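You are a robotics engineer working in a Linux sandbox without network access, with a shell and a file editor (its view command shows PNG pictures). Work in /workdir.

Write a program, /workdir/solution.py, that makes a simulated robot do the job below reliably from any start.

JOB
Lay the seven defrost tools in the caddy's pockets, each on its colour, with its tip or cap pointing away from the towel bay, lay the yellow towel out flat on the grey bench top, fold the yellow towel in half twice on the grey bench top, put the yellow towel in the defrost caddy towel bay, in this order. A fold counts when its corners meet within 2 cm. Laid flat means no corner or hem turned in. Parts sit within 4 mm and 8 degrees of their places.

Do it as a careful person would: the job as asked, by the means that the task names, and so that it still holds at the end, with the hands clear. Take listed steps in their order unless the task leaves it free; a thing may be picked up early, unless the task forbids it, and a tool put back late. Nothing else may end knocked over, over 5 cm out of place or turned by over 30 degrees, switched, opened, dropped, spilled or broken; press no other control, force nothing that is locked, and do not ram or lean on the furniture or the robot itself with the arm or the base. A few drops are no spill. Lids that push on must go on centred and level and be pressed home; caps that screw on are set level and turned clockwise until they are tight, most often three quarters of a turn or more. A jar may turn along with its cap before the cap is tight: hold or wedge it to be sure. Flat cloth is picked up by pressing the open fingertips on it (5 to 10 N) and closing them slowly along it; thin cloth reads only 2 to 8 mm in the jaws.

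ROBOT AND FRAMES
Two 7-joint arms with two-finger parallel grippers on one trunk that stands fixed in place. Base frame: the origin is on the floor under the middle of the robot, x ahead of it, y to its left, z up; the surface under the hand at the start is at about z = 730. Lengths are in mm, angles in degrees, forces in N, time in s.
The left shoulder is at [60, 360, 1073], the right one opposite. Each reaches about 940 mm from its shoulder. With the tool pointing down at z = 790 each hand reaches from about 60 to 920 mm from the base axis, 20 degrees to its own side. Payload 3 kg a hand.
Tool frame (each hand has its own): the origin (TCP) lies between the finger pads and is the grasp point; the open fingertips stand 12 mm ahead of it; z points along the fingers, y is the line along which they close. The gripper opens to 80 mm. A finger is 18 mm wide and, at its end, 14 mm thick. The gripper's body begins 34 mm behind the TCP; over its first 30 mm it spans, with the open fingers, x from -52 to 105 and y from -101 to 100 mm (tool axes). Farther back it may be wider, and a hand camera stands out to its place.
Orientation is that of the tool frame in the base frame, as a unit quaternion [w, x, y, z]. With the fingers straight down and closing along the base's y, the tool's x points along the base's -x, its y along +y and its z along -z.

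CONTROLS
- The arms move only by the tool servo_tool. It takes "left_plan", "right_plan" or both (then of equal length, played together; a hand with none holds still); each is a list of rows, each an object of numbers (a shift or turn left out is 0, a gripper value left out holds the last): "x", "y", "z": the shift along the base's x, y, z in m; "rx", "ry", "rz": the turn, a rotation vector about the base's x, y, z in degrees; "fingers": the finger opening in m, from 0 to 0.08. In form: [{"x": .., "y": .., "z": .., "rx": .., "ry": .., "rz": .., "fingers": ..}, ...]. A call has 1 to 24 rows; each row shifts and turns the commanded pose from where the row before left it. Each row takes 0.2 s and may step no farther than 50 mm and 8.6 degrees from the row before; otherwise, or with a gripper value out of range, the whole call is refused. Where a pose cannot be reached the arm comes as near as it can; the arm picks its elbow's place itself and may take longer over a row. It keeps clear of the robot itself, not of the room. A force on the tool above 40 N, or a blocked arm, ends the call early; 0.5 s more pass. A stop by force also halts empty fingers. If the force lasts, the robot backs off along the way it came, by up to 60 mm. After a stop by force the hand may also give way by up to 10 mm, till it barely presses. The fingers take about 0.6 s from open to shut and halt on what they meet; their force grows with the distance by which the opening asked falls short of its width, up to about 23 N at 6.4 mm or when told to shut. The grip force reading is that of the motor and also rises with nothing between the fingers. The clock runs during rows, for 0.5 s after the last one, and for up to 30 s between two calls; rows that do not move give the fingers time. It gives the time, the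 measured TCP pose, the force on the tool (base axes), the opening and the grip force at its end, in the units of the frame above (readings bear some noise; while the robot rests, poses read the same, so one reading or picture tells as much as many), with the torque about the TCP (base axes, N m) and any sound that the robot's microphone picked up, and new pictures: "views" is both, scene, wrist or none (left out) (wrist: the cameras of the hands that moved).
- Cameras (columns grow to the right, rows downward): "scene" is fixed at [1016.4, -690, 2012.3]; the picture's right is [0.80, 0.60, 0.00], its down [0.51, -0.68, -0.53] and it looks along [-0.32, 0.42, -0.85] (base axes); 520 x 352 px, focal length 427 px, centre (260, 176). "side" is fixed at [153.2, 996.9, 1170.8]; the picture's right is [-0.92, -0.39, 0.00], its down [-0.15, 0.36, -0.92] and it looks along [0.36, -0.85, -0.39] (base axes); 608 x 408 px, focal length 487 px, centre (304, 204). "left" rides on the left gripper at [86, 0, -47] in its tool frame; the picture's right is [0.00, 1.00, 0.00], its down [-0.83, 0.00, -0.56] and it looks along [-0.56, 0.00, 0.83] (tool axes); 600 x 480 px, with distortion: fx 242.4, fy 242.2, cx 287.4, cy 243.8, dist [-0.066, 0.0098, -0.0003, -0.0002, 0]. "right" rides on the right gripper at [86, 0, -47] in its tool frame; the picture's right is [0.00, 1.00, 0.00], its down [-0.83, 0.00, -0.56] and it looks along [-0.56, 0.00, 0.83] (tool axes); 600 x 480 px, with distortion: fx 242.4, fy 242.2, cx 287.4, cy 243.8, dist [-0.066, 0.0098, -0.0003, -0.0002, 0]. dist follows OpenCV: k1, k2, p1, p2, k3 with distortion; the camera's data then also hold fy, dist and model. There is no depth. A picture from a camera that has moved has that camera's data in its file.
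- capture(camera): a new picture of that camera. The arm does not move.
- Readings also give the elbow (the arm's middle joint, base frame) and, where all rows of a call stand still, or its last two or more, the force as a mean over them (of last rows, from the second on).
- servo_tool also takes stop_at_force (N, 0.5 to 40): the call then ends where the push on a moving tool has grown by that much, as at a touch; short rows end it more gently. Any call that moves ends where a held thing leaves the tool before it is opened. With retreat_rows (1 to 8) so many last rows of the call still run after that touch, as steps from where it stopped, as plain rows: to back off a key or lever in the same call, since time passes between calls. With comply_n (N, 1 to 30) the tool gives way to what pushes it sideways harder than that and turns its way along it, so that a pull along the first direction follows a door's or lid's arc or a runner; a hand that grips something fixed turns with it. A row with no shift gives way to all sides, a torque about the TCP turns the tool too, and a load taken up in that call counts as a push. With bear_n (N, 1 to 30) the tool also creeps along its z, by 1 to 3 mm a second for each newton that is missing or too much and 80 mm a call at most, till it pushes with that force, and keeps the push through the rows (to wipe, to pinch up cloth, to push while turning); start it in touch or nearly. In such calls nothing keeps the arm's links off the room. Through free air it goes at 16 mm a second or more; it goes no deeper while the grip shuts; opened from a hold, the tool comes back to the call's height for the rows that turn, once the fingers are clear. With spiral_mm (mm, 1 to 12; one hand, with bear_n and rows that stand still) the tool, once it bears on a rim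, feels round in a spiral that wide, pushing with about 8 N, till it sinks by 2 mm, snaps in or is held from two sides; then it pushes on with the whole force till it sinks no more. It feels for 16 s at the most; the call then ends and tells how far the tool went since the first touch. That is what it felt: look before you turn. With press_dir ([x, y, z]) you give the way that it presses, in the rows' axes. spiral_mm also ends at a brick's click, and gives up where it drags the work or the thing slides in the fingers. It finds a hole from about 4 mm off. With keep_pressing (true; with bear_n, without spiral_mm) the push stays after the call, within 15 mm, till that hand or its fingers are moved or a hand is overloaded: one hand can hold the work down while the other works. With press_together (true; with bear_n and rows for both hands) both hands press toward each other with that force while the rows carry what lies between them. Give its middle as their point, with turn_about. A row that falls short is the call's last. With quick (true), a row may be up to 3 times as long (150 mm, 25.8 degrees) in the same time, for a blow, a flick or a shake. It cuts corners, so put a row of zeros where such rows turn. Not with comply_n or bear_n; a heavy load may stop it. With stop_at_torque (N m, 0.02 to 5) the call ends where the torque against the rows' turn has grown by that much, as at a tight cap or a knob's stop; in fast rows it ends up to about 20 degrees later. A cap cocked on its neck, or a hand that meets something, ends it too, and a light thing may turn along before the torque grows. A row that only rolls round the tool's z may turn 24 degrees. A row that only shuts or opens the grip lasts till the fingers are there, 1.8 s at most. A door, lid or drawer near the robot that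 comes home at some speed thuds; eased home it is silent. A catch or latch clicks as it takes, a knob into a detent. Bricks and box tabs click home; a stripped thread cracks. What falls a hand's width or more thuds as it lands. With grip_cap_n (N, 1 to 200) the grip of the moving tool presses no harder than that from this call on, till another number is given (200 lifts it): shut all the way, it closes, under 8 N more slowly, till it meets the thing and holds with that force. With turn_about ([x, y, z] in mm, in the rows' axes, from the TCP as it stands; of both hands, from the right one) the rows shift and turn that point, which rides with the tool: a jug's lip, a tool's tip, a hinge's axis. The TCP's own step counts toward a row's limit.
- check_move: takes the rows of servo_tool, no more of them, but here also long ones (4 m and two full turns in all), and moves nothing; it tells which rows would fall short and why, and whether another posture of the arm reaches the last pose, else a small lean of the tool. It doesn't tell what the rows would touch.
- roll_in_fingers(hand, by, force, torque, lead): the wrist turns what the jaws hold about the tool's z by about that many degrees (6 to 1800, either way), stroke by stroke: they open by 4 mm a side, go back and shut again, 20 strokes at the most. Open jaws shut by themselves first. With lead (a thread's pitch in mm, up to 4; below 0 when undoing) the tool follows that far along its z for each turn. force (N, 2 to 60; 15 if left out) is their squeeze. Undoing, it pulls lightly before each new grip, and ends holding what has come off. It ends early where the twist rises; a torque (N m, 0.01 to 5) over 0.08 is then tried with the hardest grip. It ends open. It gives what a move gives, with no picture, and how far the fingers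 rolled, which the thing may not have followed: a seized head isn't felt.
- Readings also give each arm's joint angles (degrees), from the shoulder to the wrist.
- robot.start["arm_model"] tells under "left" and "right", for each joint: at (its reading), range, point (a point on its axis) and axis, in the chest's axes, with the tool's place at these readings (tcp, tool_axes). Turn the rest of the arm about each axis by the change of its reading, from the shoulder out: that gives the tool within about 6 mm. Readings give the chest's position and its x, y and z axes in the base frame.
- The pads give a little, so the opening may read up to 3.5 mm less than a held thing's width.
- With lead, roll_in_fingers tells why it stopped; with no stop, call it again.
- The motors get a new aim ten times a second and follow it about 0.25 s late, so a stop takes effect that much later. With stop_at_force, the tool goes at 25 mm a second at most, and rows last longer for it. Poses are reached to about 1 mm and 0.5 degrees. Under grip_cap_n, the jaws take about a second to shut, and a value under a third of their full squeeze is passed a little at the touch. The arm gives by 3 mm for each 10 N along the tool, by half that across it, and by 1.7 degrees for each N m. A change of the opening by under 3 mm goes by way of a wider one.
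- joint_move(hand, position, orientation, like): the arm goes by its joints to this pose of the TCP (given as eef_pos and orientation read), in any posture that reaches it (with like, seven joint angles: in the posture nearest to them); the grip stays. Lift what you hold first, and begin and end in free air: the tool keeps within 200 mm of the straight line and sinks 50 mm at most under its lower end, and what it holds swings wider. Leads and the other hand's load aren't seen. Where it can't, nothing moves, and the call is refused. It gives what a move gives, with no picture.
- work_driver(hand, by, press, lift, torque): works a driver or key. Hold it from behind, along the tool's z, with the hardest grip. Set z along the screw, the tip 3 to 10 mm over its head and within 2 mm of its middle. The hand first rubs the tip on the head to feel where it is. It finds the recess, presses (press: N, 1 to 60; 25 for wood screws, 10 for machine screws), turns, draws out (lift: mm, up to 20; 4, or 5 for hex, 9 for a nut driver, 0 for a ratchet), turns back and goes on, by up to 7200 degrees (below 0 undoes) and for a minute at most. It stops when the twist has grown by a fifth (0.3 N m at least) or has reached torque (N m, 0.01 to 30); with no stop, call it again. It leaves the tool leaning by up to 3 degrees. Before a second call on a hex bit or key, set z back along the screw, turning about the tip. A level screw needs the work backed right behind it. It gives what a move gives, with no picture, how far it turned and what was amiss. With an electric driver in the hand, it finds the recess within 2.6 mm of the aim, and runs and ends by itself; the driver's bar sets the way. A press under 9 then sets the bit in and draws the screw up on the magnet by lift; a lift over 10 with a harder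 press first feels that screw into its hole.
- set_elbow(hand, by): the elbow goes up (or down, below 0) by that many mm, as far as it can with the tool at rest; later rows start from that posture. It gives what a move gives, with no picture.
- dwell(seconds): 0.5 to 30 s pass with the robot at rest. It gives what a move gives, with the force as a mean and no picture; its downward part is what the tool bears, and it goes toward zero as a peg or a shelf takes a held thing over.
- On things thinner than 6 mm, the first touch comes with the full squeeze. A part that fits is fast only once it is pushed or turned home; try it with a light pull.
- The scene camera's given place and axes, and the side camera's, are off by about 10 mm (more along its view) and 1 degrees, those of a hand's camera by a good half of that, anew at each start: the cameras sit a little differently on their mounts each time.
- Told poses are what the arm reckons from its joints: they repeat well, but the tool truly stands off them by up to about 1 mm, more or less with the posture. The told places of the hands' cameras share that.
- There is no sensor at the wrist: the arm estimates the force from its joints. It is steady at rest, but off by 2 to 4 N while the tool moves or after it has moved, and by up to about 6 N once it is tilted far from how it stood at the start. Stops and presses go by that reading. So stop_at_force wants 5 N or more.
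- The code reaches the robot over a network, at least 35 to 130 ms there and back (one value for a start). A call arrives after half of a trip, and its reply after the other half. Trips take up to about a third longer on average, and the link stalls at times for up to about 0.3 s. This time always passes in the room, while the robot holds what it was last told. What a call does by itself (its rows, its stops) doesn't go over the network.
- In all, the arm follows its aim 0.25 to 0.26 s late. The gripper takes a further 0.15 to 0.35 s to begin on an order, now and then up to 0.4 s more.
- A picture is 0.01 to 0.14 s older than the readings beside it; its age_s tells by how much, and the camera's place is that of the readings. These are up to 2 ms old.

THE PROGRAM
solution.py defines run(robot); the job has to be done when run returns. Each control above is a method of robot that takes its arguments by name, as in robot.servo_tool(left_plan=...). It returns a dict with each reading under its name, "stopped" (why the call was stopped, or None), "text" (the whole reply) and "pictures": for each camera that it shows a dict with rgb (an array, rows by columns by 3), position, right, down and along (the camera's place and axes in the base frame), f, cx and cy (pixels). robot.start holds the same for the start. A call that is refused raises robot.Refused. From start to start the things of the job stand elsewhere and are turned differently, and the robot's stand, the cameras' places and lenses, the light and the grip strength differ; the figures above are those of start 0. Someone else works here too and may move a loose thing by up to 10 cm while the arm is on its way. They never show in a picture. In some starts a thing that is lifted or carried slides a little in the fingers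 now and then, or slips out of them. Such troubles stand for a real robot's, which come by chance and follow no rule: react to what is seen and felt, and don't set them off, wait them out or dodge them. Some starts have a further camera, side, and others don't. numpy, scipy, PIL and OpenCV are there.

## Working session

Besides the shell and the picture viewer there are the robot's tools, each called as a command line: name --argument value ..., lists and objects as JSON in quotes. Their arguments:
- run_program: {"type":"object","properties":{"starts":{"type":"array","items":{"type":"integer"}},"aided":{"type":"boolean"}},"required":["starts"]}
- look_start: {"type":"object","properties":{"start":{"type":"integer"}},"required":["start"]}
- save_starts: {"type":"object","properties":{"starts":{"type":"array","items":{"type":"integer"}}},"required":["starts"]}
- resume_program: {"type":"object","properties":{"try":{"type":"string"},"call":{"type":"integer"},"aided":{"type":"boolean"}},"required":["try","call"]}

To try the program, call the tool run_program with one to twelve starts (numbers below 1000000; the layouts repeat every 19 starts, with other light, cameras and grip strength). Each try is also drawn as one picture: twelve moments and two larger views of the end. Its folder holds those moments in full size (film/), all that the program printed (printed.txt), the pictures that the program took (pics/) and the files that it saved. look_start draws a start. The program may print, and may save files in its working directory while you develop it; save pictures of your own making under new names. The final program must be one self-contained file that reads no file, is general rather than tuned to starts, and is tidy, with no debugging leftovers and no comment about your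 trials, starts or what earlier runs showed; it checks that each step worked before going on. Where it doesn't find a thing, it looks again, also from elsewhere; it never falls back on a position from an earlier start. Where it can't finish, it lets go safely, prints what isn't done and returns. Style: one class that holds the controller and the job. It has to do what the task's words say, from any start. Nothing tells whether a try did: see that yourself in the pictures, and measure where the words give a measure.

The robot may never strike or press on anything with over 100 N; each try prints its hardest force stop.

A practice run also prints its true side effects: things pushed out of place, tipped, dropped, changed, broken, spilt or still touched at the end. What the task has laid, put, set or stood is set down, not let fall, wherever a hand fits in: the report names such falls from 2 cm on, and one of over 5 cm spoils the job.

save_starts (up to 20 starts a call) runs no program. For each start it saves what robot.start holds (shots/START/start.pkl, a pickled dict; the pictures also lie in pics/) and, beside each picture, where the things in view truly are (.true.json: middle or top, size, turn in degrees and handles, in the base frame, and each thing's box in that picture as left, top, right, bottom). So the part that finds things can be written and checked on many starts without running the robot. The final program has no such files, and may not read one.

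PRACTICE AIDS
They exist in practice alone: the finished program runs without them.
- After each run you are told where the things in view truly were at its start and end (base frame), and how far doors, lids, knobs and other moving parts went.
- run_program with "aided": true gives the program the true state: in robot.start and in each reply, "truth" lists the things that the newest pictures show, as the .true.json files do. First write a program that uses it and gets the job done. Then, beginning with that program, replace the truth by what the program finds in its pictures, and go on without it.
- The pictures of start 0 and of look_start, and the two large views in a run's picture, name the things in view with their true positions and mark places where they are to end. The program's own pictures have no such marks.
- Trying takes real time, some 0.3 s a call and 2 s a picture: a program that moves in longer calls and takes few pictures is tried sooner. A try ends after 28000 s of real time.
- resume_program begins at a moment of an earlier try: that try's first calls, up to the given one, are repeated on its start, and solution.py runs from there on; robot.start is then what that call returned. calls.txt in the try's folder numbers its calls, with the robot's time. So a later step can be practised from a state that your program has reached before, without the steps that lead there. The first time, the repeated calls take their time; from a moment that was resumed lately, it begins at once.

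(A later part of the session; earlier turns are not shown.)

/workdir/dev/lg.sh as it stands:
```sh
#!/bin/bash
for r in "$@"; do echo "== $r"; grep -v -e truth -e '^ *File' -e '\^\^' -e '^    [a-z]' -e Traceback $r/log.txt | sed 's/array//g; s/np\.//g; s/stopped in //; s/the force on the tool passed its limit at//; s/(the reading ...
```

run_program --starts '[38,40,43,44,45,49,50,51,52,54,55,56]' --aided true

```text
start 38: the program ran to its end; ended at 98 s after 55 calls; force stops 0; side effects: none; picture: runs/030_start38/film.png
truly, at the start (base frame, mm): frost scraper middle [599.0, 486.0, 748.0], turned -26.0 degrees; seal brush middle [326.0, 401.0, 739.0], turned 167.0 degrees; de-icer spray middle [448.0, 415.0, 749.0], turned 0.0 degrees; drain bung middle [347.0, 532.0, 741.0], turned 14.0 degrees; door wedge middle [517.0, 375.0, 750.0], turned 163.0 degrees; probe thermometer middle [678.0, 415.0, 748.0], turned 0.0 degrees; seal wax stick middle [502.0, 492.0, 748.0], turned 165.0 degrees; yellow towel middle [744.0, -425.0, 758.0], its own corners [[692.0, -335.0, 736.0], [745.0, -450.0, 733.0], [787.0, -548.0, 733.0], [691.0, -367.0, 760.0]], 19% lying open; grey bench top top [725.0, -275.0, 730.0], turned -90.0 degrees; defrost caddy towel bay top [463.0, 170.0, 734.0], turned -90.0 degrees; defrost caddy middle [535.0, 170.0, 742.0], turned -90.0 degrees; tool board middle [535.0, 415.0, 734.0], turned -90.0 degrees; leaflet middle [843.0, 114.0, 863.0], turned -90.0 degrees
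truly, at the end (base frame, mm): frost scraper middle [599.0, 486.0, 748.0], turned -26.0 degrees; seal brush middle [635.0, 229.0, 761.0], turned -91.0 degrees; de-icer spray middle [448.0, 415.0, 749.0], turned 0.0 degrees; drain bung middle [347.0, 532.0, 741.0], turned 14.0 degrees; door wedge middle [517.0, 375.0, 750.0], turned 163.0 degrees; probe thermometer middle [678.0, 415.0, 748.0], turned 0.0 degrees; seal wax stick middle [502.0, 492.0, 748.0], turned 165.0 degrees; yellow towel middle [744.0, -425.0, 758.0], its own corners [[692.0, -335.0, 736.0], [745.0, -450.0, 733.0], [787.0, -548.0, 733.0], [691.0, -367.0, 760.0]], 19% lying open; grey bench top top [725.0, -275.0, 730.0], turned -90.0 degrees; defrost caddy towel bay top [463.0, 170.0, 734.0], turned -90.0 degrees; defrost caddy middle [535.0, 170.0, 742.0], turned -90.0 degrees; tool board middle [535.0, 415.0, 734.0], turned -90.0 degrees; leaflet middle [843.0, 114.0, 863.0], turned -90.0 degrees

start 40: the program ran to its end; ended at 178 s after 107 calls; force stops 0; side effects: none; picture: runs/030_start40/film.png
truly, at the start (base frame, mm): frost scraper middle [553.0, 417.0, 748.0], turned 2.0 degrees; seal brush middle [385.0, 411.0, 753.0], turned 2.0 degrees; de-icer spray middle [437.0, 413.0, 749.0], turned 2.0 degrees; drain bung middle [626.0, 390.0, 749.0], turned 138.0 degrees; door wedge middle [557.0, 557.0, 742.0], turned 136.0 degrees; probe thermometer middle [398.0, 555.0, 740.0], turned -85.0 degrees; seal wax stick middle [635.0, 484.0, 748.0], turned 68.0 degrees; yellow towel middle [681.0, -336.0, 758.0], its own corners [[629.0, -246.0, 734.0], [684.0, -361.0, 733.0], [724.0, -459.0, 733.0], [626.0, -274.0, 753.0]], 19% lying open; grey bench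 top top [725.0, -275.0, 730.0], turned -90.0 degrees; defrost caddy towel bay top [463.0, 170.0, 734.0], turned -90.0 degrees; defrost caddy middle [535.0, 170.0, 742.0], turned -90.0 degrees; tool board middle [523.0, 416.0, 734.0], turned -88.0 degrees; leaflet middle [856.0, 183.0, 863.0], turned -96.0 degrees
truly, at the end (base frame, mm): frost scraper middle [553.0, 417.0, 748.0], turned 2.0 degrees; seal brush middle [385.0, 411.0, 753.0], turned 2.0 degrees; de-icer spray middle [437.0, 413.0, 749.0], turned 2.0 degrees; drain bung middle [668.0, 141.0, 757.0], turned -90.0 degrees; door wedge middle [557.0, 557.0, 742.0], turned 136.0 degrees; probe thermometer middle [398.0, 555.0, 740.0], turned -85.0 degrees; seal wax stick middle [635.0, 484.0, 748.0], turned 68.0 degrees; yellow towel middle [681.0, -336.0, 758.0], its own corners [[629.0, -246.0, 734.0], [684.0, -361.0, 733.0], [724.0, -459.0, 733.0], [626.0, -274.0, 753.0]], 19% lying open; defrost caddy towel bay top [463.0, 170.0, 734.0], turned -90.0 degrees; defrost caddy middle [535.0, 170.0, 742.0], turned -90.0 degrees; leaflet middle [856.0, 183.0, 863.0], turned -96.0 degrees; tool board middle [523.0, 416.0, 734.0], turned -88.0 degrees; picking board middle [800.0, 350.0, 467.0], turned -90.0 degrees

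start 43: the program ran to its end; ended at 314 s after 174 calls; force stops 0; side effects: none; picture: runs/030_start43/film.png
truly, at the start (base frame, mm): frost scraper middle [600.0, 390.0, 748.0], turned -163.0 degrees; seal brush middle [340.0, 407.0, 750.0], turned -41.0 degrees; de-icer spray middle [425.0, 493.0, 748.0], turned 3.0 degrees; drain bung middle [658.0, 543.0, 741.0], turned 93.0 degrees; door wedge middle [497.0, 380.0, 750.0], turned -17.0 degrees; probe thermometer middle [676.0, 413.0, 748.0], turned 1.0 degrees; seal wax stick middle [542.0, 564.0, 740.0], turned -69.0 degrees; yellow towel middle [633.0, -341.0, 757.0], its own corners [[545.0, -287.0, 736.0], [641.0, -359.0, 733.0], [712.0, -449.0, 733.0], [561.0, -300.0, 748.0]], 21% lying open; grey bench top top [725.0, -275.0, 730.0], turned -90.0 degrees; defrost caddy towel bay top [463.0, 170.0, 734.0], turned -90.0 degrees; defrost caddy middle [535.0, 170.0, 742.0], turned -90.0 degrees; leaflet middle [862.0, 194.0, 863.0], turned -96.0 degrees; tool board middle [533.0, 411.0, 734.0], turned -89.0 degrees
truly, at the end (base frame, mm): frost scraper middle [600.0, 390.0, 748.0], turned -163.0 degrees; seal brush middle [340.0, 407.0, 750.0], turned -41.0 degrees; de-icer spray middle [425.0, 493.0, 748.0], turned 3.0 degrees; drain bung middle [658.0, 543.0, 741.0], turned 93.0 degrees; door wedge middle [497.0, 380.0, 750.0], turned -17.0 degrees; probe thermometer middle [676.0, 413.0, 748.0], turned 1.0 degrees; seal wax stick middle [446.0, -55.0, 740.0], turned 179.0 degrees; yellow towel middle [633.0, -341.0, 757.0], its own corners [[545.0, -287.0, 736.0], [641.0, -359.0, 733.0], [712.0, -449.0, 733.0], [561.0, -300.0, 748.0]], 21% lying open; grey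 bench top top [725.0, -275.0, 730.0], turned -90.0 degrees; defrost caddy towel bay top [463.0, 170.0, 734.0], turned -90.0 degrees; tool board middle [533.0, 411.0, 734.0], turned -89.0 degrees; defrost caddy middle [535.0, 170.0, 742.0], turned -90.0 degrees

start 44: the program ran to its end; ended at 98 s after 57 calls; force stops 0; side effects: none; picture: runs/030_start44/film.png
truly, at the start (base frame, mm): frost scraper middle [520.0, 448.0, 748.0], turned -2.0 degrees; seal brush middle [330.0, 485.0, 753.0], turned -178.0 degrees; de-icer spray middle [436.0, 515.0, 746.0], turned 144.0 degrees; drain bung middle [274.0, 360.0, 741.0], turned -22.0 degrees; door wedge middle [524.0, 320.0, 741.0], turned 142.0 degrees; probe thermometer middle [588.0, 493.0, 748.0], turned -155.0 degrees; seal wax stick middle [625.0, 380.0, 748.0], turned 49.0 degrees; yellow towel middle [569.0, -374.0, 757.0], its own corners [[483.0, -318.0, 737.0], [580.0, -388.0, 733.0], [644.0, -482.0, 733.0], [505.0, -344.0, 756.0]], 20% lying open; grey bench top top [675.0, -275.0, 730.0], turned -90.0 degrees; defrost caddy towel bay top [413.0, 170.0, 734.0], turned -90.0 degrees; leaflet middle [809.0, 227.0, 863.0], turned -87.0 degrees; defrost caddy middle [485.0, 170.0, 742.0], turned -90.0 degrees; tool board middle [485.0, 415.0, 734.0], turned -90.0 degrees
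truly, at the end (base frame, mm): frost scraper middle [520.0, 448.0, 748.0], turned -2.0 degrees; seal brush middle [330.0, 485.0, 753.0], turned -178.0 degrees; de-icer spray middle [436.0, 515.0, 746.0], turned 144.0 degrees; drain bung middle [274.0, 360.0, 741.0], turned -22.0 degrees; door wedge middle [548.0, 142.0, 758.0], turned -90.0 degrees; probe thermometer middle [588.0, 493.0, 748.0], turned -155.0 degrees; seal wax stick middle [625.0, 380.0, 748.0], turned 49.0 degrees; yellow towel middle [569.0, -374.0, 757.0], its own corners [[483.0, -318.0, 737.0], [580.0, -388.0, 733.0], [644.0, -482.0, 733.0], [505.0, -344.0, 756.0]], 20% lying open; grey bench top top [675.0, -275.0, 730.0], turned -90.0 degrees; defrost caddy towel bay top [413.0, 170.0, 734.0], turned -90.0 degrees; defrost caddy middle [485.0, 170.0, 742.0], turned -90.0 degrees; leaflet middle [809.0, 227.0, 863.0], turned -87.0 degrees; tool board middle [485.0, 415.0, 734.0], turned -90.0 degrees; picking board middle [750.0, 350.0, 467.0], turned -90.0 degrees

start 45: the program ran to its end; ended at 248 s after 146 calls; force stops 0; side effects: none; picture: runs/030_start45/film.png
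truly, at the start (base frame, mm): frost scraper middle [521.0, 335.0, 748.0], turned -177.0 degrees; seal brush middle [393.0, 512.0, 745.0], turned -86.0 degrees; de-icer spray middle [594.0, 539.0, 741.0], turned -47.0 degrees; drain bung middle [289.0, 369.0, 745.0], turned 106.0 degrees; door wedge middle [336.0, 295.0, 750.0], turned -117.0 degrees; probe thermometer middle [628.0, 365.0, 748.0], turned 0.0 degrees; seal wax stick middle [404.0, 361.0, 748.0], turned -105.0 degrees; yellow towel middle [685.0, -401.0, 758.0], its own corners [[587.0, -367.0, 736.0], [700.0, -411.0, 733.0], [789.0, -486.0, 733.0], [613.0, -383.0, 753.0]], 21% lying open; grey bench top top [675.0, -325.0, 730.0], turned -90.0 degrees; defrost caddy towel bay top [413.0, 120.0, 734.0], turned -90.0 degrees; defrost caddy middle [485.0, 120.0, 742.0], turned -90.0 degrees; leaflet middle [833.0, 93.0, 863.0], turned -101.0 degrees; tool board middle [485.0, 365.0, 734.0], turned -90.0 degrees
truly, at the end (base frame, mm): frost scraper middle [521.0, 335.0, 748.0], turned -177.0 degrees; seal brush middle [393.0, 512.0, 745.0], turned -86.0 degrees; de-icer spray middle [586.0, 137.0, 757.0], turned -90.0 degrees; drain bung middle [289.0, 369.0, 745.0], turned 106.0 degrees; door wedge middle [336.0, 295.0, 750.0], turned -117.0 degrees; probe thermometer middle [628.0, 365.0, 748.0], turned 0.0 degrees; seal wax stick middle [404.0, 361.0, 748.0], turned -105.0 degrees; yellow towel middle [685.0, -401.0, 758.0], its own corners [[587.0, -367.0, 736.0], [700.0, -411.0, 733.0], [789.0, -486.0, 733.0], [613.0, -383.0, 753.0]], 21% lying open; grey bench top top [675.0, -325.0, 730.0], turned -90.0 degrees; defrost caddy towel bay top [413.0, 120.0, 734.0], turned -90.0 degrees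; defrost caddy middle [485.0, 120.0, 742.0], turned -90.0 degrees; tool board middle [485.0, 365.0, 734.0], turned -90.0 degrees; leaflet middle [833.0, 93.0, 863.0], turned -101.0 degrees

start 49: the program ran to its end; ended at 154 s after 92 calls; force stops 0; side effects: none; picture: runs/030_start49/film.png
truly, at the start (base frame, mm): frost scraper middle [665.0, 415.0, 748.0], turned 0.0 degrees; seal brush middle [447.0, 418.0, 750.0], turned 37.0 degrees; de-icer spray middle [580.0, 412.0, 749.0], turned -31.0 degrees; drain bung middle [702.0, 589.0, 741.0], turned 153.0 degrees; door wedge middle [728.0, 397.0, 750.0], turned -6.0 degrees; probe thermometer middle [782.0, 509.0, 746.0], turned -19.0 degrees; seal wax stick middle [527.0, 509.0, 743.0], turned -96.0 degrees; yellow towel middle [753.0, -400.0, 757.0], its own corners [[673.0, -333.0, 736.0], [757.0, -418.0, 733.0], [820.0, -514.0, 733.0], [695.0, -365.0, 763.0]], 21% lying open; grey bench top top [825.0, -275.0, 730.0], turned -90.0 degrees; defrost caddy towel bay top [563.0, 170.0, 734.0], turned -90.0 degrees; defrost caddy middle [635.0, 170.0, 742.0], turned -90.0 degrees; tool board middle [635.0, 415.0, 734.0], turned -90.0 degrees
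truly, at the end (base frame, mm): frost scraper middle [734.0, 278.0, 756.0], turned -90.0 degrees; seal brush middle [447.0, 418.0, 750.0], turned 37.0 degrees; de-icer spray middle [580.0, 412.0, 749.0], turned -31.0 degrees; drain bung middle [702.0, 589.0, 741.0], turned 153.0 degrees; door wedge middle [728.0, 397.0, 750.0], turned -6.0 degrees; probe thermometer middle [782.0, 509.0, 746.0], turned -19.0 degrees; seal wax stick middle [527.0, 509.0, 743.0], turned -96.0 degrees; yellow towel middle [753.0, -400.0, 757.0], its own corners [[673.0, -333.0, 736.0], [757.0, -418.0, 733.0], [820.0, -514.0, 733.0], [695.0, -365.0, 763.0]], 21% lying open; grey bench top top [825.0, -275.0, 730.0], turned -90.0 degrees; defrost caddy towel bay top [563.0, 170.0, 734.0], turned -90.0 degrees; defrost caddy middle [635.0, 170.0, 742.0], turned -90.0 degrees; tool board middle [635.0, 415.0, 734.0], turned -90.0 degrees; leaflet middle [984.0, 182.0, 863.0], turned -99.0 degrees

start 50: the program ran to its end; ended at 268 s after 139 calls; force stops 0; side effects: none; picture: runs/030_start50/film.png
truly, at the start (base frame, mm): frost scraper middle [515.0, 365.0, 748.0], turned 0.0 degrees; seal brush middle [305.0, 377.0, 752.0], turned -54.0 degrees; de-icer spray middle [398.0, 365.0, 749.0], turned 0.0 degrees; drain bung middle [624.0, 488.0, 741.0], turned -102.0 degrees; door wedge middle [463.0, 488.0, 742.0], turned -19.0 degrees; probe thermometer middle [628.0, 365.0, 748.0], turned 0.0 degrees; seal wax stick middle [564.0, 315.0, 748.0], turned -4.0 degrees; yellow towel middle [619.0, -425.0, 756.0], its own corners [[542.0, -353.0, 736.0], [623.0, -442.0, 733.0], [680.0, -541.0, 733.0], [560.0, -383.0, 758.0]], 21% lying open; grey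 bench top top [675.0, -325.0, 730.0], turned -90.0 degrees; defrost caddy towel bay top [413.0, 120.0, 734.0], turned -90.0 degrees; defrost caddy middle [485.0, 120.0, 742.0], turned -90.0 degrees; leaflet middle [826.0, 127.0, 863.0], turned -82.0 degrees; tool board middle [485.0, 365.0, 734.0], turned -90.0 degrees
truly, at the end (base frame, mm): frost scraper middle [515.0, 365.0, 748.0], turned 0.0 degrees; seal brush middle [305.0, 377.0, 752.0], turned -54.0 degrees; de-icer spray middle [398.0, 365.0, 749.0], turned 0.0 degrees; drain bung middle [624.0, 488.0, 741.0], turned -102.0 degrees; door wedge middle [463.0, 488.0, 742.0], turned -19.0 degrees; probe thermometer middle [585.0, 48.0, 756.0], turned -92.0 degrees; seal wax stick middle [564.0, 315.0, 748.0], turned -4.0 degrees; yellow towel middle [619.0, -425.0, 756.0], its own corners [[542.0, -353.0, 736.0], [623.0, -442.0, 733.0], [680.0, -541.0, 733.0], [560.0, -383.0, 758.0]], 21% lying open; grey bench top top [675.0, -325.0, 730.0], turned -90.0 degrees; defrost caddy towel bay top [413.0, 120.0, 734.0], turned -90.0 degrees; defrost caddy middle [485.0, 120.0, 742.0], turned -90.0 degrees; leaflet middle [826.0, 127.0, 863.0], turned -82.0 degrees; tool board middle [485.0, 365.0, 734.0], turned -90.0 degrees

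start 51: the program ran to its end; ended at 262 s after 131 calls; force stops 0; side effects: none; picture: runs/030_start51/film.png
truly, at the start (base frame, mm): frost scraper middle [614.0, 372.0, 748.0], turned 3.0 degrees; seal brush middle [446.0, 364.0, 753.0], turned 3.0 degrees; de-icer spray middle [485.0, 379.0, 749.0], turned 3.0 degrees; drain bung middle [536.0, 503.0, 741.0], turned -150.0 degrees; door wedge middle [467.0, 521.0, 742.0], turned -139.0 degrees; probe thermometer middle [752.0, 446.0, 748.0], turned -95.0 degrees; seal wax stick middle [646.0, 523.0, 740.0], turned 171.0 degrees; yellow towel middle [733.0, -473.0, 756.0], its own corners [[653.0, -403.0, 736.0], [737.0, -491.0, 733.0], [797.0, -589.0, 733.0], [674.0, -435.0, 761.0]], 22% lying open; grey bench top top [775.0, -325.0, 730.0], turned -90.0 degrees; defrost caddy towel bay top [513.0, 120.0, 734.0], turned -90.0 degrees; tool board middle [585.0, 371.0, 734.0], turned -87.0 degrees; defrost caddy middle [585.0, 120.0, 742.0], turned -90.0 degrees; leaflet middle [922.0, 129.0, 863.0], turned -104.0 degrees
truly, at the end (base frame, mm): frost scraper middle [614.0, 372.0, 748.0], turned 3.0 degrees; seal brush middle [446.0, 364.0, 753.0], turned 3.0 degrees; de-icer spray middle [485.0, 379.0, 749.0], turned 3.0 degrees; drain bung middle [536.0, 503.0, 741.0], turned -150.0 degrees; door wedge middle [467.0, 521.0, 742.0], turned -139.0 degrees; probe thermometer middle [752.0, 446.0, 748.0], turned -95.0 degrees; seal wax stick middle [684.0, 4.0, 756.0], turned -90.0 degrees; yellow towel middle [733.0, -473.0, 756.0], its own corners [[653.0, -403.0, 736.0], [737.0, -491.0, 733.0], [797.0, -589.0, 733.0], [674.0, -435.0, 761.0]], 22% lying open; grey bench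 top top [775.0, -325.0, 730.0], turned -90.0 degrees; defrost caddy towel bay top [513.0, 120.0, 734.0], turned -90.0 degrees; defrost caddy middle [585.0, 120.0, 742.0], turned -90.0 degrees; leaflet middle [922.0, 129.0, 863.0], turned -104.0 degrees; tool board middle [585.0, 371.0, 734.0], turned -87.0 degrees

start 52: the program ran to its end; ended at 187 s after 104 calls; force stops 0; side effects: none; picture: runs/030_start52/film.png
truly, at the start (base frame, mm): frost scraper middle [592.0, 561.0, 740.0], turned 80.0 degrees; seal brush middle [323.0, 454.0, 739.0], turned -9.0 degrees; de-icer spray middle [425.0, 446.0, 749.0], turned 6.0 degrees; drain bung middle [594.0, 480.0, 749.0], turned 92.0 degrees; door wedge middle [518.0, 450.0, 750.0], turned 103.0 degrees; probe thermometer middle [678.0, 415.0, 748.0], turned 0.0 degrees; seal wax stick middle [522.0, 344.0, 748.0], turned 111.0 degrees; yellow towel middle [626.0, -360.0, 759.0], its own corners [[562.0, -278.0, 736.0], [634.0, -383.0, 733.0], [691.0, -468.0, 733.0], [564.0, -316.0, 760.0]], 19% lying open; grey bench top top [725.0, -275.0, 730.0], turned -90.0 degrees; defrost caddy towel bay top [463.0, 170.0, 734.0], turned -90.0 degrees; tool board middle [535.0, 415.0, 734.0], turned -90.0 degrees; defrost caddy middle [535.0, 170.0, 742.0], turned -90.0 degrees; leaflet middle [864.0, 146.0, 863.0], turned -102.0 degrees
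truly, at the end (base frame, mm): frost scraper middle [592.0, 561.0, 740.0], turned 80.0 degrees; seal brush middle [634.0, 230.0, 761.0], turned -90.0 degrees; de-icer spray middle [425.0, 446.0, 749.0], turned 6.0 degrees; drain bung middle [594.0, 480.0, 749.0], turned 92.0 degrees; door wedge middle [518.0, 450.0, 750.0], turned 103.0 degrees; probe thermometer middle [678.0, 415.0, 748.0], turned 0.0 degrees; seal wax stick middle [522.0, 344.0, 748.0], turned 111.0 degrees; yellow towel middle [626.0, -360.0, 759.0], its own corners [[562.0, -278.0, 736.0], [634.0, -383.0, 733.0], [691.0, -468.0, 733.0], [564.0, -316.0, 760.0]], 19% lying open; grey bench top top [725.0, -275.0, 730.0], turned -90.0 degrees; defrost caddy towel bay top [463.0, 170.0, 734.0], turned -90.0 degrees; defrost caddy middle [535.0, 170.0, 742.0], turned -90.0 degrees; tool board middle [535.0, 415.0, 734.0], turned -90.0 degrees; leaflet middle [864.0, 146.0, 863.0], turned -102.0 degrees; picking board middle [800.0, 350.0, 467.0], turned -90.0 degrees

start 54: the program ran to its end; ended at 295 s after 161 calls; force stops 0; side effects: none; picture: runs/030_start54/film.png
truly, at the start (base frame, mm): frost scraper middle [721.0, 576.0, 740.0], turned 61.0 degrees; seal brush middle [593.0, 383.0, 753.0], turned -1.0 degrees; de-icer spray middle [446.0, 385.0, 749.0], turned -31.0 degrees; drain bung middle [670.0, 385.0, 749.0], turned 129.0 degrees; door wedge middle [507.0, 520.0, 745.0], turned 44.0 degrees; probe thermometer middle [678.0, 463.0, 748.0], turned 96.0 degrees; seal wax stick middle [553.0, 415.0, 748.0], turned 0.0 degrees; yellow towel middle [706.0, -321.0, 756.0], its own corners [[613.0, -275.0, 735.0], [716.0, -337.0, 733.0], [795.0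, -418.0, 733.0], [633.0, -299.0, 755.0]], 21% lying open; grey bench top top [775.0, -275.0, 730.0], turned -90.0 degrees; defrost caddy towel bay top [513.0, 170.0, 734.0], turned -90.0 degrees; tool board middle [585.0, 415.0, 734.0], turned -90.0 degrees; defrost caddy middle [585.0, 170.0, 742.0], turned -90.0 degrees
truly, at the end (base frame, mm): frost scraper middle [684.0, 276.0, 756.0], turned -90.0 degrees; seal brush middle [593.0, 383.0, 753.0], turned -1.0 degrees; de-icer spray middle [446.0, 385.0, 749.0], turned -31.0 degrees; drain bung middle [670.0, 385.0, 749.0], turned 129.0 degrees; door wedge middle [507.0, 520.0, 745.0], turned 44.0 degrees; probe thermometer middle [678.0, 463.0, 748.0], turned 96.0 degrees; seal wax stick middle [553.0, 415.0, 748.0], turned 0.0 degrees; yellow towel middle [706.0, -321.0, 756.0], its own corners [[613.0, -275.0, 735.0], [716.0, -337.0, 733.0], [795.0, -418.0, 733.0], [633.0, -299.0, 755.0]], 21% lying open; grey bench top top [775.0, -275.0, 730.0], turned -90.0 degrees; defrost caddy towel bay top [513.0, 170.0, 734.0], turned -90.0 degrees; defrost caddy middle [585.0, 170.0, 742.0], turned -90.0 degrees; tool board middle [585.0, 415.0, 734.0], turned -90.0 degrees; leaflet middle [908.0, 236.0, 863.0], turned -95.0 degrees; picking board middle [850.0, 350.0, 467.0], turned -90.0 degrees

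start 55: the program ran to its end; ended at 139 s after 77 calls; force stops 0; side effects: none; picture: runs/030_start55/film.png
truly, at the start (base frame, mm): frost scraper middle [615.0, 365.0, 748.0], turned 0.0 degrees; seal brush middle [429.0, 402.0, 753.0], turned 6.0 degrees; de-icer spray middle [493.0, 392.0, 749.0], turned 174.0 degrees; drain bung middle [569.0, 476.0, 740.0], turned -18.0 degrees; door wedge middle [737.0, 524.0, 742.0], turned -180.0 degrees; probe thermometer middle [726.0, 449.0, 746.0], turned 110.0 degrees; seal wax stick middle [381.0, 373.0, 740.0], turned 177.0 degrees; yellow towel middle [798.0, -447.0, 757.0], its own corners [[706.0, -404.0, 735.0], [810.0, -463.0, 733.0], [891.0, -542.0, 733.0], [721.0, -422.0, 752.0]], 21% lying open; grey bench top top [775.0, -325.0, 730.0], turned -90.0 degrees; defrost caddy towel bay top [513.0, 120.0, 734.0], turned -90.0 degrees; defrost caddy middle [585.0, 120.0, 742.0], turned -90.0 degrees; tool board middle [585.0, 365.0, 734.0], turned -90.0 degrees
truly, at the end (base frame, mm): frost scraper middle [615.0, 365.0, 748.0], turned 0.0 degrees; seal brush middle [429.0, 402.0, 753.0], turned 6.0 degrees; de-icer spray middle [685.0, 137.0, 757.0], turned -90.0 degrees; drain bung middle [569.0, 476.0, 740.0], turned -18.0 degrees; door wedge middle [737.0, 524.0, 742.0], turned -180.0 degrees; probe thermometer middle [726.0, 449.0, 746.0], turned 110.0 degrees; seal wax stick middle [381.0, 373.0, 740.0], turned 177.0 degrees; yellow towel middle [798.0, -447.0, 757.0], its own corners [[706.0, -404.0, 735.0], [810.0, -463.0, 733.0], [891.0, -542.0, 733.0], [721.0, -422.0, 752.0]], 21% lying open; grey bench top top [775.0, -325.0, 730.0], turned -90.0 degrees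; defrost caddy towel bay top [513.0, 120.0, 734.0], turned -90.0 degrees; defrost caddy middle [585.0, 120.0, 742.0], turned -90.0 degrees; tool board middle [585.0, 365.0, 734.0], turned -90.0 degrees; leaflet middle [932.0, 175.0, 863.0], turned -79.0 degrees

start 56: the program ran to its end; ended at 106 s after 72 calls; force stops 0; side effects: none; picture: runs/030_start56/film.png
truly, at the start (base frame, mm): frost scraper middle [649.0, 404.0, 748.0], turned 73.0 degrees; seal brush middle [331.0, 458.0, 745.0], turned -2.0 degrees; de-icer spray middle [413.0, 455.0, 749.0], turned -141.0 degrees; drain bung middle [659.0, 499.0, 749.0], turned 27.0 degrees; door wedge middle [583.0, 582.0, 742.0], turned -105.0 degrees; probe thermometer middle [412.0, 618.0, 740.0], turned -76.0 degrees; seal wax stick middle [503.0, 465.0, 748.0], turned 0.0 degrees; yellow towel middle [718.0, -285.0, 758.0], its own corners [[677.0, -190.0, 736.0], [720.0, -312.0, 733.0], [732.0, -424.0, 733.0], [674.0, -233.0, 758.0]], 20% lying open; grey bench top top [725.0, -225.0, 730.0], turned -90.0 degrees; defrost caddy towel bay top [463.0, 220.0, 734.0], turned -90.0 degrees; defrost caddy middle [535.0, 220.0, 742.0], turned -90.0 degrees; tool board middle [535.0, 465.0, 734.0], turned -90.0 degrees
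truly, at the end (base frame, mm): frost scraper middle [649.0, 404.0, 748.0], turned 73.0 degrees; seal brush middle [331.0, 458.0, 745.0], turned -2.0 degrees; de-icer spray middle [413.0, 455.0, 749.0], turned -141.0 degrees; drain bung middle [659.0, 499.0, 749.0], turned 27.0 degrees; door wedge middle [598.0, 191.0, 752.0], turned 91.0 degrees; probe thermometer middle [412.0, 618.0, 740.0], turned -76.0 degrees; seal wax stick middle [503.0, 465.0, 748.0], turned 0.0 degrees; yellow towel middle [718.0, -285.0, 758.0], its own corners [[677.0, -190.0, 736.0], [720.0, -312.0, 733.0], [732.0, -424.0, 733.0], [674.0, -233.0, 758.0]], 20% lying open; grey bench top top [725.0, -225.0, 730.0], turned -90.0 degrees; defrost caddy towel bay top [463.0, 220.0, 734.0], turned -90.0 degrees; defrost caddy middle [535.0, 220.0, 742.0], turned -90.0 degrees; tool board middle [535.0, 465.0, 734.0], turned -90.0 degrees; leaflet middle [895.0, 169.0, 863.0], turned -103.0 degrees
```

```bash
cd /workdir; W=160 dev/lg.sh runs/030* | grep -v straighten
```

```text
== runs/030_start38
[4 c9 t0 r24] survey []
[4 c9 t0 r24] NOW PACK
 STOP 17 row 7 (left hand): the force on the tool changed by as much as was asked
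[7 c20 t30 r60] hand_over brush at [340 399 738] T90 room 9.3 got 17.0
[10 c47 t88 r172] put_in_pocket brush at [445 -56 730] T0 room 10.5 got 17.0
[11 c55 t0 r197] END ok [-0.5 1.1 0.7] dy 1 p 0 r 0 T0
== runs/030_start40
[4 c9 t0 r22] survey []
[7 c19 t26 r52] tip_over bung at [625 389 739] T0 room 9.5 got 58.8
 STOP 22 row 3 (left hand): the force on the tool changed by as much as was asked
 STOP 32 row 7 (left hand): the force on the tool changed by as much as was asked
[10 c35 t50 r98] tip_over bung at [445 168 744] T90 room 2.2 got 58.8
 STOP 38 row 3 (left hand): the force on the tool changed by as much as was asked
[10 c40 t58 r112] NOW PACK
[13 c50 t72 r140] tip_over bung at [455 169 756] T180 room 9.5 got 59.2
[16 c65 t101 r201] put_aside bung at [467 169 744] T90 room 10.5 got 21.5
[19 c82 t137 r270] tip_over bung at [474 169 745] T90 room 9.3 got 59.2
[22 c99 t168 r325] put_in_pocket bung at [457 168 735] T0 room 10.5 got 21.1
[23 c107 t0 r350] END ok [-1.6 -0.5 0.7] dy -0 p 0 r 0 T0
== runs/030_start43
[4 c9 t0 r27] survey []
[7 c19 t25 r55] put_aside stick at [542 564 730] T0 room 10.5 got 23.2
[10 c34 t46 r94] hand_over stick at [463 169 734] T0 room 10.5 got 23.4
[10 c48 t77 r160] NOW PACK
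[13 c58 t90 r189] hand_over stick at [436 -53 741] T90 room 7.4 got 19.3
[16 c82 t133 r272] hand_over stick at [447 -52 749] T180 room 7.1 got 23.4
[19 c107 t182 r372] hand_over stick at [436 -54 741] T90 room 7.6 got 19.3
[22 c132 t228 r478] hand_over stick at [446 -54 750] T180 room 7.6 got 23.4
[25 c158 t280 r583] hand_over stick at [437 -54 741] T90 room 6.2 got 19.5
[25 c174 t0 r661] END ok [0. 0.2 0.5] dy 1 p 0 r 0 T0
== runs/030_start44
[4 c9 t0 r48] survey [('drain bung', 'BAD [451.2 82.4 30.9] dy 126 p 1 r -1 T0')]
[4 c9 t0 r48] NOW PACK
[7 c19 t43 r101] tip_over wedge at [522 332 742] T90 room 3.2 got 49.4
[10 c34 t66 r145] put_aside wedge at [403 171 734] T0 room 10.5 got 21.6
 STOP 37 row 3 (left hand): the force on the tool changed by as much as was asked
[13 c49 t90 r195] put_in_pocket wedge at [410 170 734] T0 room 10.5 got 21.6
[14 c57 t0 r219] END ok [0. 0.1 0.7] dy 0 p 0 r 0 T0
== runs/030_start45
[4 c9 t0 r24] survey []
[7 c19 t25 r54] hand_over spray at [593 540 730] T0 room 1.4 got 33.5
[10 c44 t73 r158] hand_over spray at [ 408 -101 748] T90 room 5.8 got 21.8
[10 c58 t101 r224] NOW PACK
[13 c68 t116 r252] hand_over spray at [ 396 -104 751] T180 room 7.6 got 33.5
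 STOP 69 row 7 (left hand): the held thing left the tool
 FAIL left want [450.1 -8.1 951.1] at [409. -50.3 935.2] [59.4, 5.7, -9.5, 138.8, -0.6, 21.6, -39.3] [129.1, 269.9, 1379.0]
 []
[13 c69 t118 r254] TROUBLE row 7 (left hand): the held thing left the tool
[13 c69 t118 r254] free ['left']
[16 c79 t132 r283] hand_over spray at [383 -75 751] T180 room 3.4 got 33.7
 STOP 90 row 3 (right hand): the force on the tool changed by as much as was asked
[19 c99 t0 r370] MISS spray at [ 386 -103 746] T90 put_aside 180.0 room 10.5 79.7
[19 c99 t0 r370] TROUBLE it is not where it was seen
[19 c99 t0 r370] free []
[24 c113 t192 r418] hand_over spray at [ 365 -169 745] T90 room 5.0 got 21.8
[27 c138 t238 r524] put_in_pocket spray at [ 396 -102 730] T0 room 10.5 got 33.5
[28 c146 t0 r549] END ok [-0.7 0.7 0.7] dy 0 p 0 r 0 T0
== runs/030_start49
[4 c9 t0 r24] survey [('seal wax stick', 'BAD [-0.3 0.5 -0.1] dy -0 p -4 r -175 T26')]
[7 c19 t26 r55] hand_over scraper at [664 415 739] T0 room 10.5 got 21.5
[7 c34 t60 r127] NOW PACK
[10 c44 t74 r156] put_aside scraper at [555 -53 745] T90 room 10.5 got 19.2
 STOP 47 row 3 (left hand): the force on the tool changed by as much as was asked
[13 c59 t95 r202] hand_over scraper at [563 182 750] T90 room 10.5 got 19.2
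[16 c84 t144 r305] put_in_pocket scraper at [544 -53 730] T0 room 10.5 got 21.1
[17 c92 t0 r329] END ok [ 0.8 -0.5 0.7] dy 0 p 0 r 0 T0
== runs/030_start50
[4 c9 t0 r26] survey []
[7 c19 t30 r63] hand_over thermometer at [629 365 739] T0 room 10.5 got 27.4
[10 c40 t0 r158] MISS thermometer at [ 408 -106 744] T90 hand_over 0.0 room 6.2 79.5
[10 c40 t0 r158] TROUBLE it is not where it was seen
[10 c40 t0 r158] free []
[15 c54 t93 r194] hand_over thermometer at [ 461 -134 743] T90 room 10.5 got 19.6
[15 c69 t127 r277] NOW PACK
[18 c80 t150 r317] hand_over thermometer at [ 397 -103 748] T180 room 7.4 got 27.4
[21 c106 t206 r437] hand_over thermometer at [ 387 -105 743] T90 room 7.3 got 19.6
[24 c131 t256 r552] put_in_pocket thermometer at [ 398 -104 729] T0 room 10.5 got 27.4
[25 c139 t0 r583] END ok [1.4 0.5 0.7] dy 2 p 0 r 0 T0
== runs/030_start51
[4 c9 t0 r34] survey []
[7 c19 t28 r69] hand_over stick at [645 522 729] T0 room 10.5 got 23.5
 STOP 30 row 3 (right hand): the force on the tool changed by as much as was asked
[10 c43 t76 r169] hand_over stick at [ 507 -104 741] T90 room 6.6 got 19.6
[10 c58 t111 r251] NOW PACK
[13 c69 t132 r289] hand_over stick at [ 497 -103 748] T180 room 5.1 got 23.5
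[16 c97 t196 r420] hand_over stick at [ 508 -104 740] T90 room 6.3 got 19.6
[19 c123 t252 r551] put_in_pocket stick at [ 497 -102 728] T0 room 10.5 got 23.5
[20 c131 t0 r576] END ok [1.5 1.7 0.7] dy 0 p 0 r 0 T0
== runs/030_start52
[4 c9 t0 r35] survey []
 STOP 17 row 6 (left hand): the force on the tool changed by as much as was asked
[7 c20 t29 r73] hand_over brush at [336 450 737] T90 room 10.5 got 17.0
[10 c45 t76 r168] hand_over brush at [447 -55 730] T0 room 5.2 got 17.0
[10 c59 t105 r233] NOW PACK
[13 c70 t125 r272] hand_over brush at [438 -56 740] T90 room 9.0 got 17.0
[16 c96 t178 r375] put_in_pocket brush at [447 -55 731] T0 room 10.5 got 17.0
[17 c98 t0 r385] held KEPT [0. 0. 0.] ok [ 1.4 -0.2 1.1] dy -0 p -0 r -0 T1
[17 c104 t0 r400] END ok [ 1.3 -0.2 0.7] dy -0 p 0 r 0 T0
== runs/030_start54
[4 c9 t0 r35] survey []
[7 c19 t27 r67] put_aside scraper at [720 576 730] T0 room 10.5 got 21.4
[10 c35 t54 r121] hand_over scraper at [513 169 734] T0 room 10.5 got 21.2
[13 c60 t105 r226] hand_over scraper at [483 -57 747] T90 room 0.4 got 19.3
[13 c75 t138 r294] NOW PACK
[16 c85 t153 r323] hand_over scraper at [496 -53 750] T180 room 9.5 got 21.2
[19 c112 t210 r456] put_aside scraper at [508 -54 744] T90 room 10.5 got 19.3
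[22 c129 t239 r522] hand_over scraper at [511 179 749] T90 room 10.5 got 19.3
[25 c153 t286 r633] put_in_pocket scraper at [493 -55 730] T0 room 10.5 got 21.4
[26 c161 t0 r660] END ok [0.9 1.2 0.7] dy -0 p 0 r 0 T0
== runs/030_start55
[4 c9 t0 r23] survey []
[7 c19 t27 r55] hand_over spray at [492 393 738] T0 room 10.5 got 33.5
[7 c33 t58 r119] NOW PACK
[10 c43 t73 r152] hand_over spray at [ 506 -103 747] T90 room 5.9 got 21.8
[13 c69 t129 r264] put_in_pocket spray at [ 494 -104 730] T0 room 10.5 got 33.5
[14 c77 t0 r285] END ok [-0.3 0.7 0.7] dy 0 p 0 r 0 T0
== runs/030_start56
[4 c9 t0 r35] survey []
[7 c19 t28 r69] put_aside wedge at [582 581 730] T0 room 10.5 got 21.3
[10 c34 t52 r118] tip_over wedge at [464 220 734] T0 room 7.1 got 48.9
[13 c49 t74 r161] tip_over wedge at [446 219 746] T90 room 10.5 got 49.4
[13 c54 t82 r174] NOW PACK
[16 c64 t96 r202] put_in_pocket wedge at [452 208 732] BAD [ 0.6 -1.4 4.9] dy 177 p -3 r 4 T150 room 10.5 got 21.3
[17 c66 t0 r214] held [-7.3 0. 1. ] BAD [10. -0.3 4.1] dy -179 p -1 r 0 T152
[17 c72 t0 r229] END BAD [1.2 0.8 6.7] dy 179 p 0 r 0 T150
```

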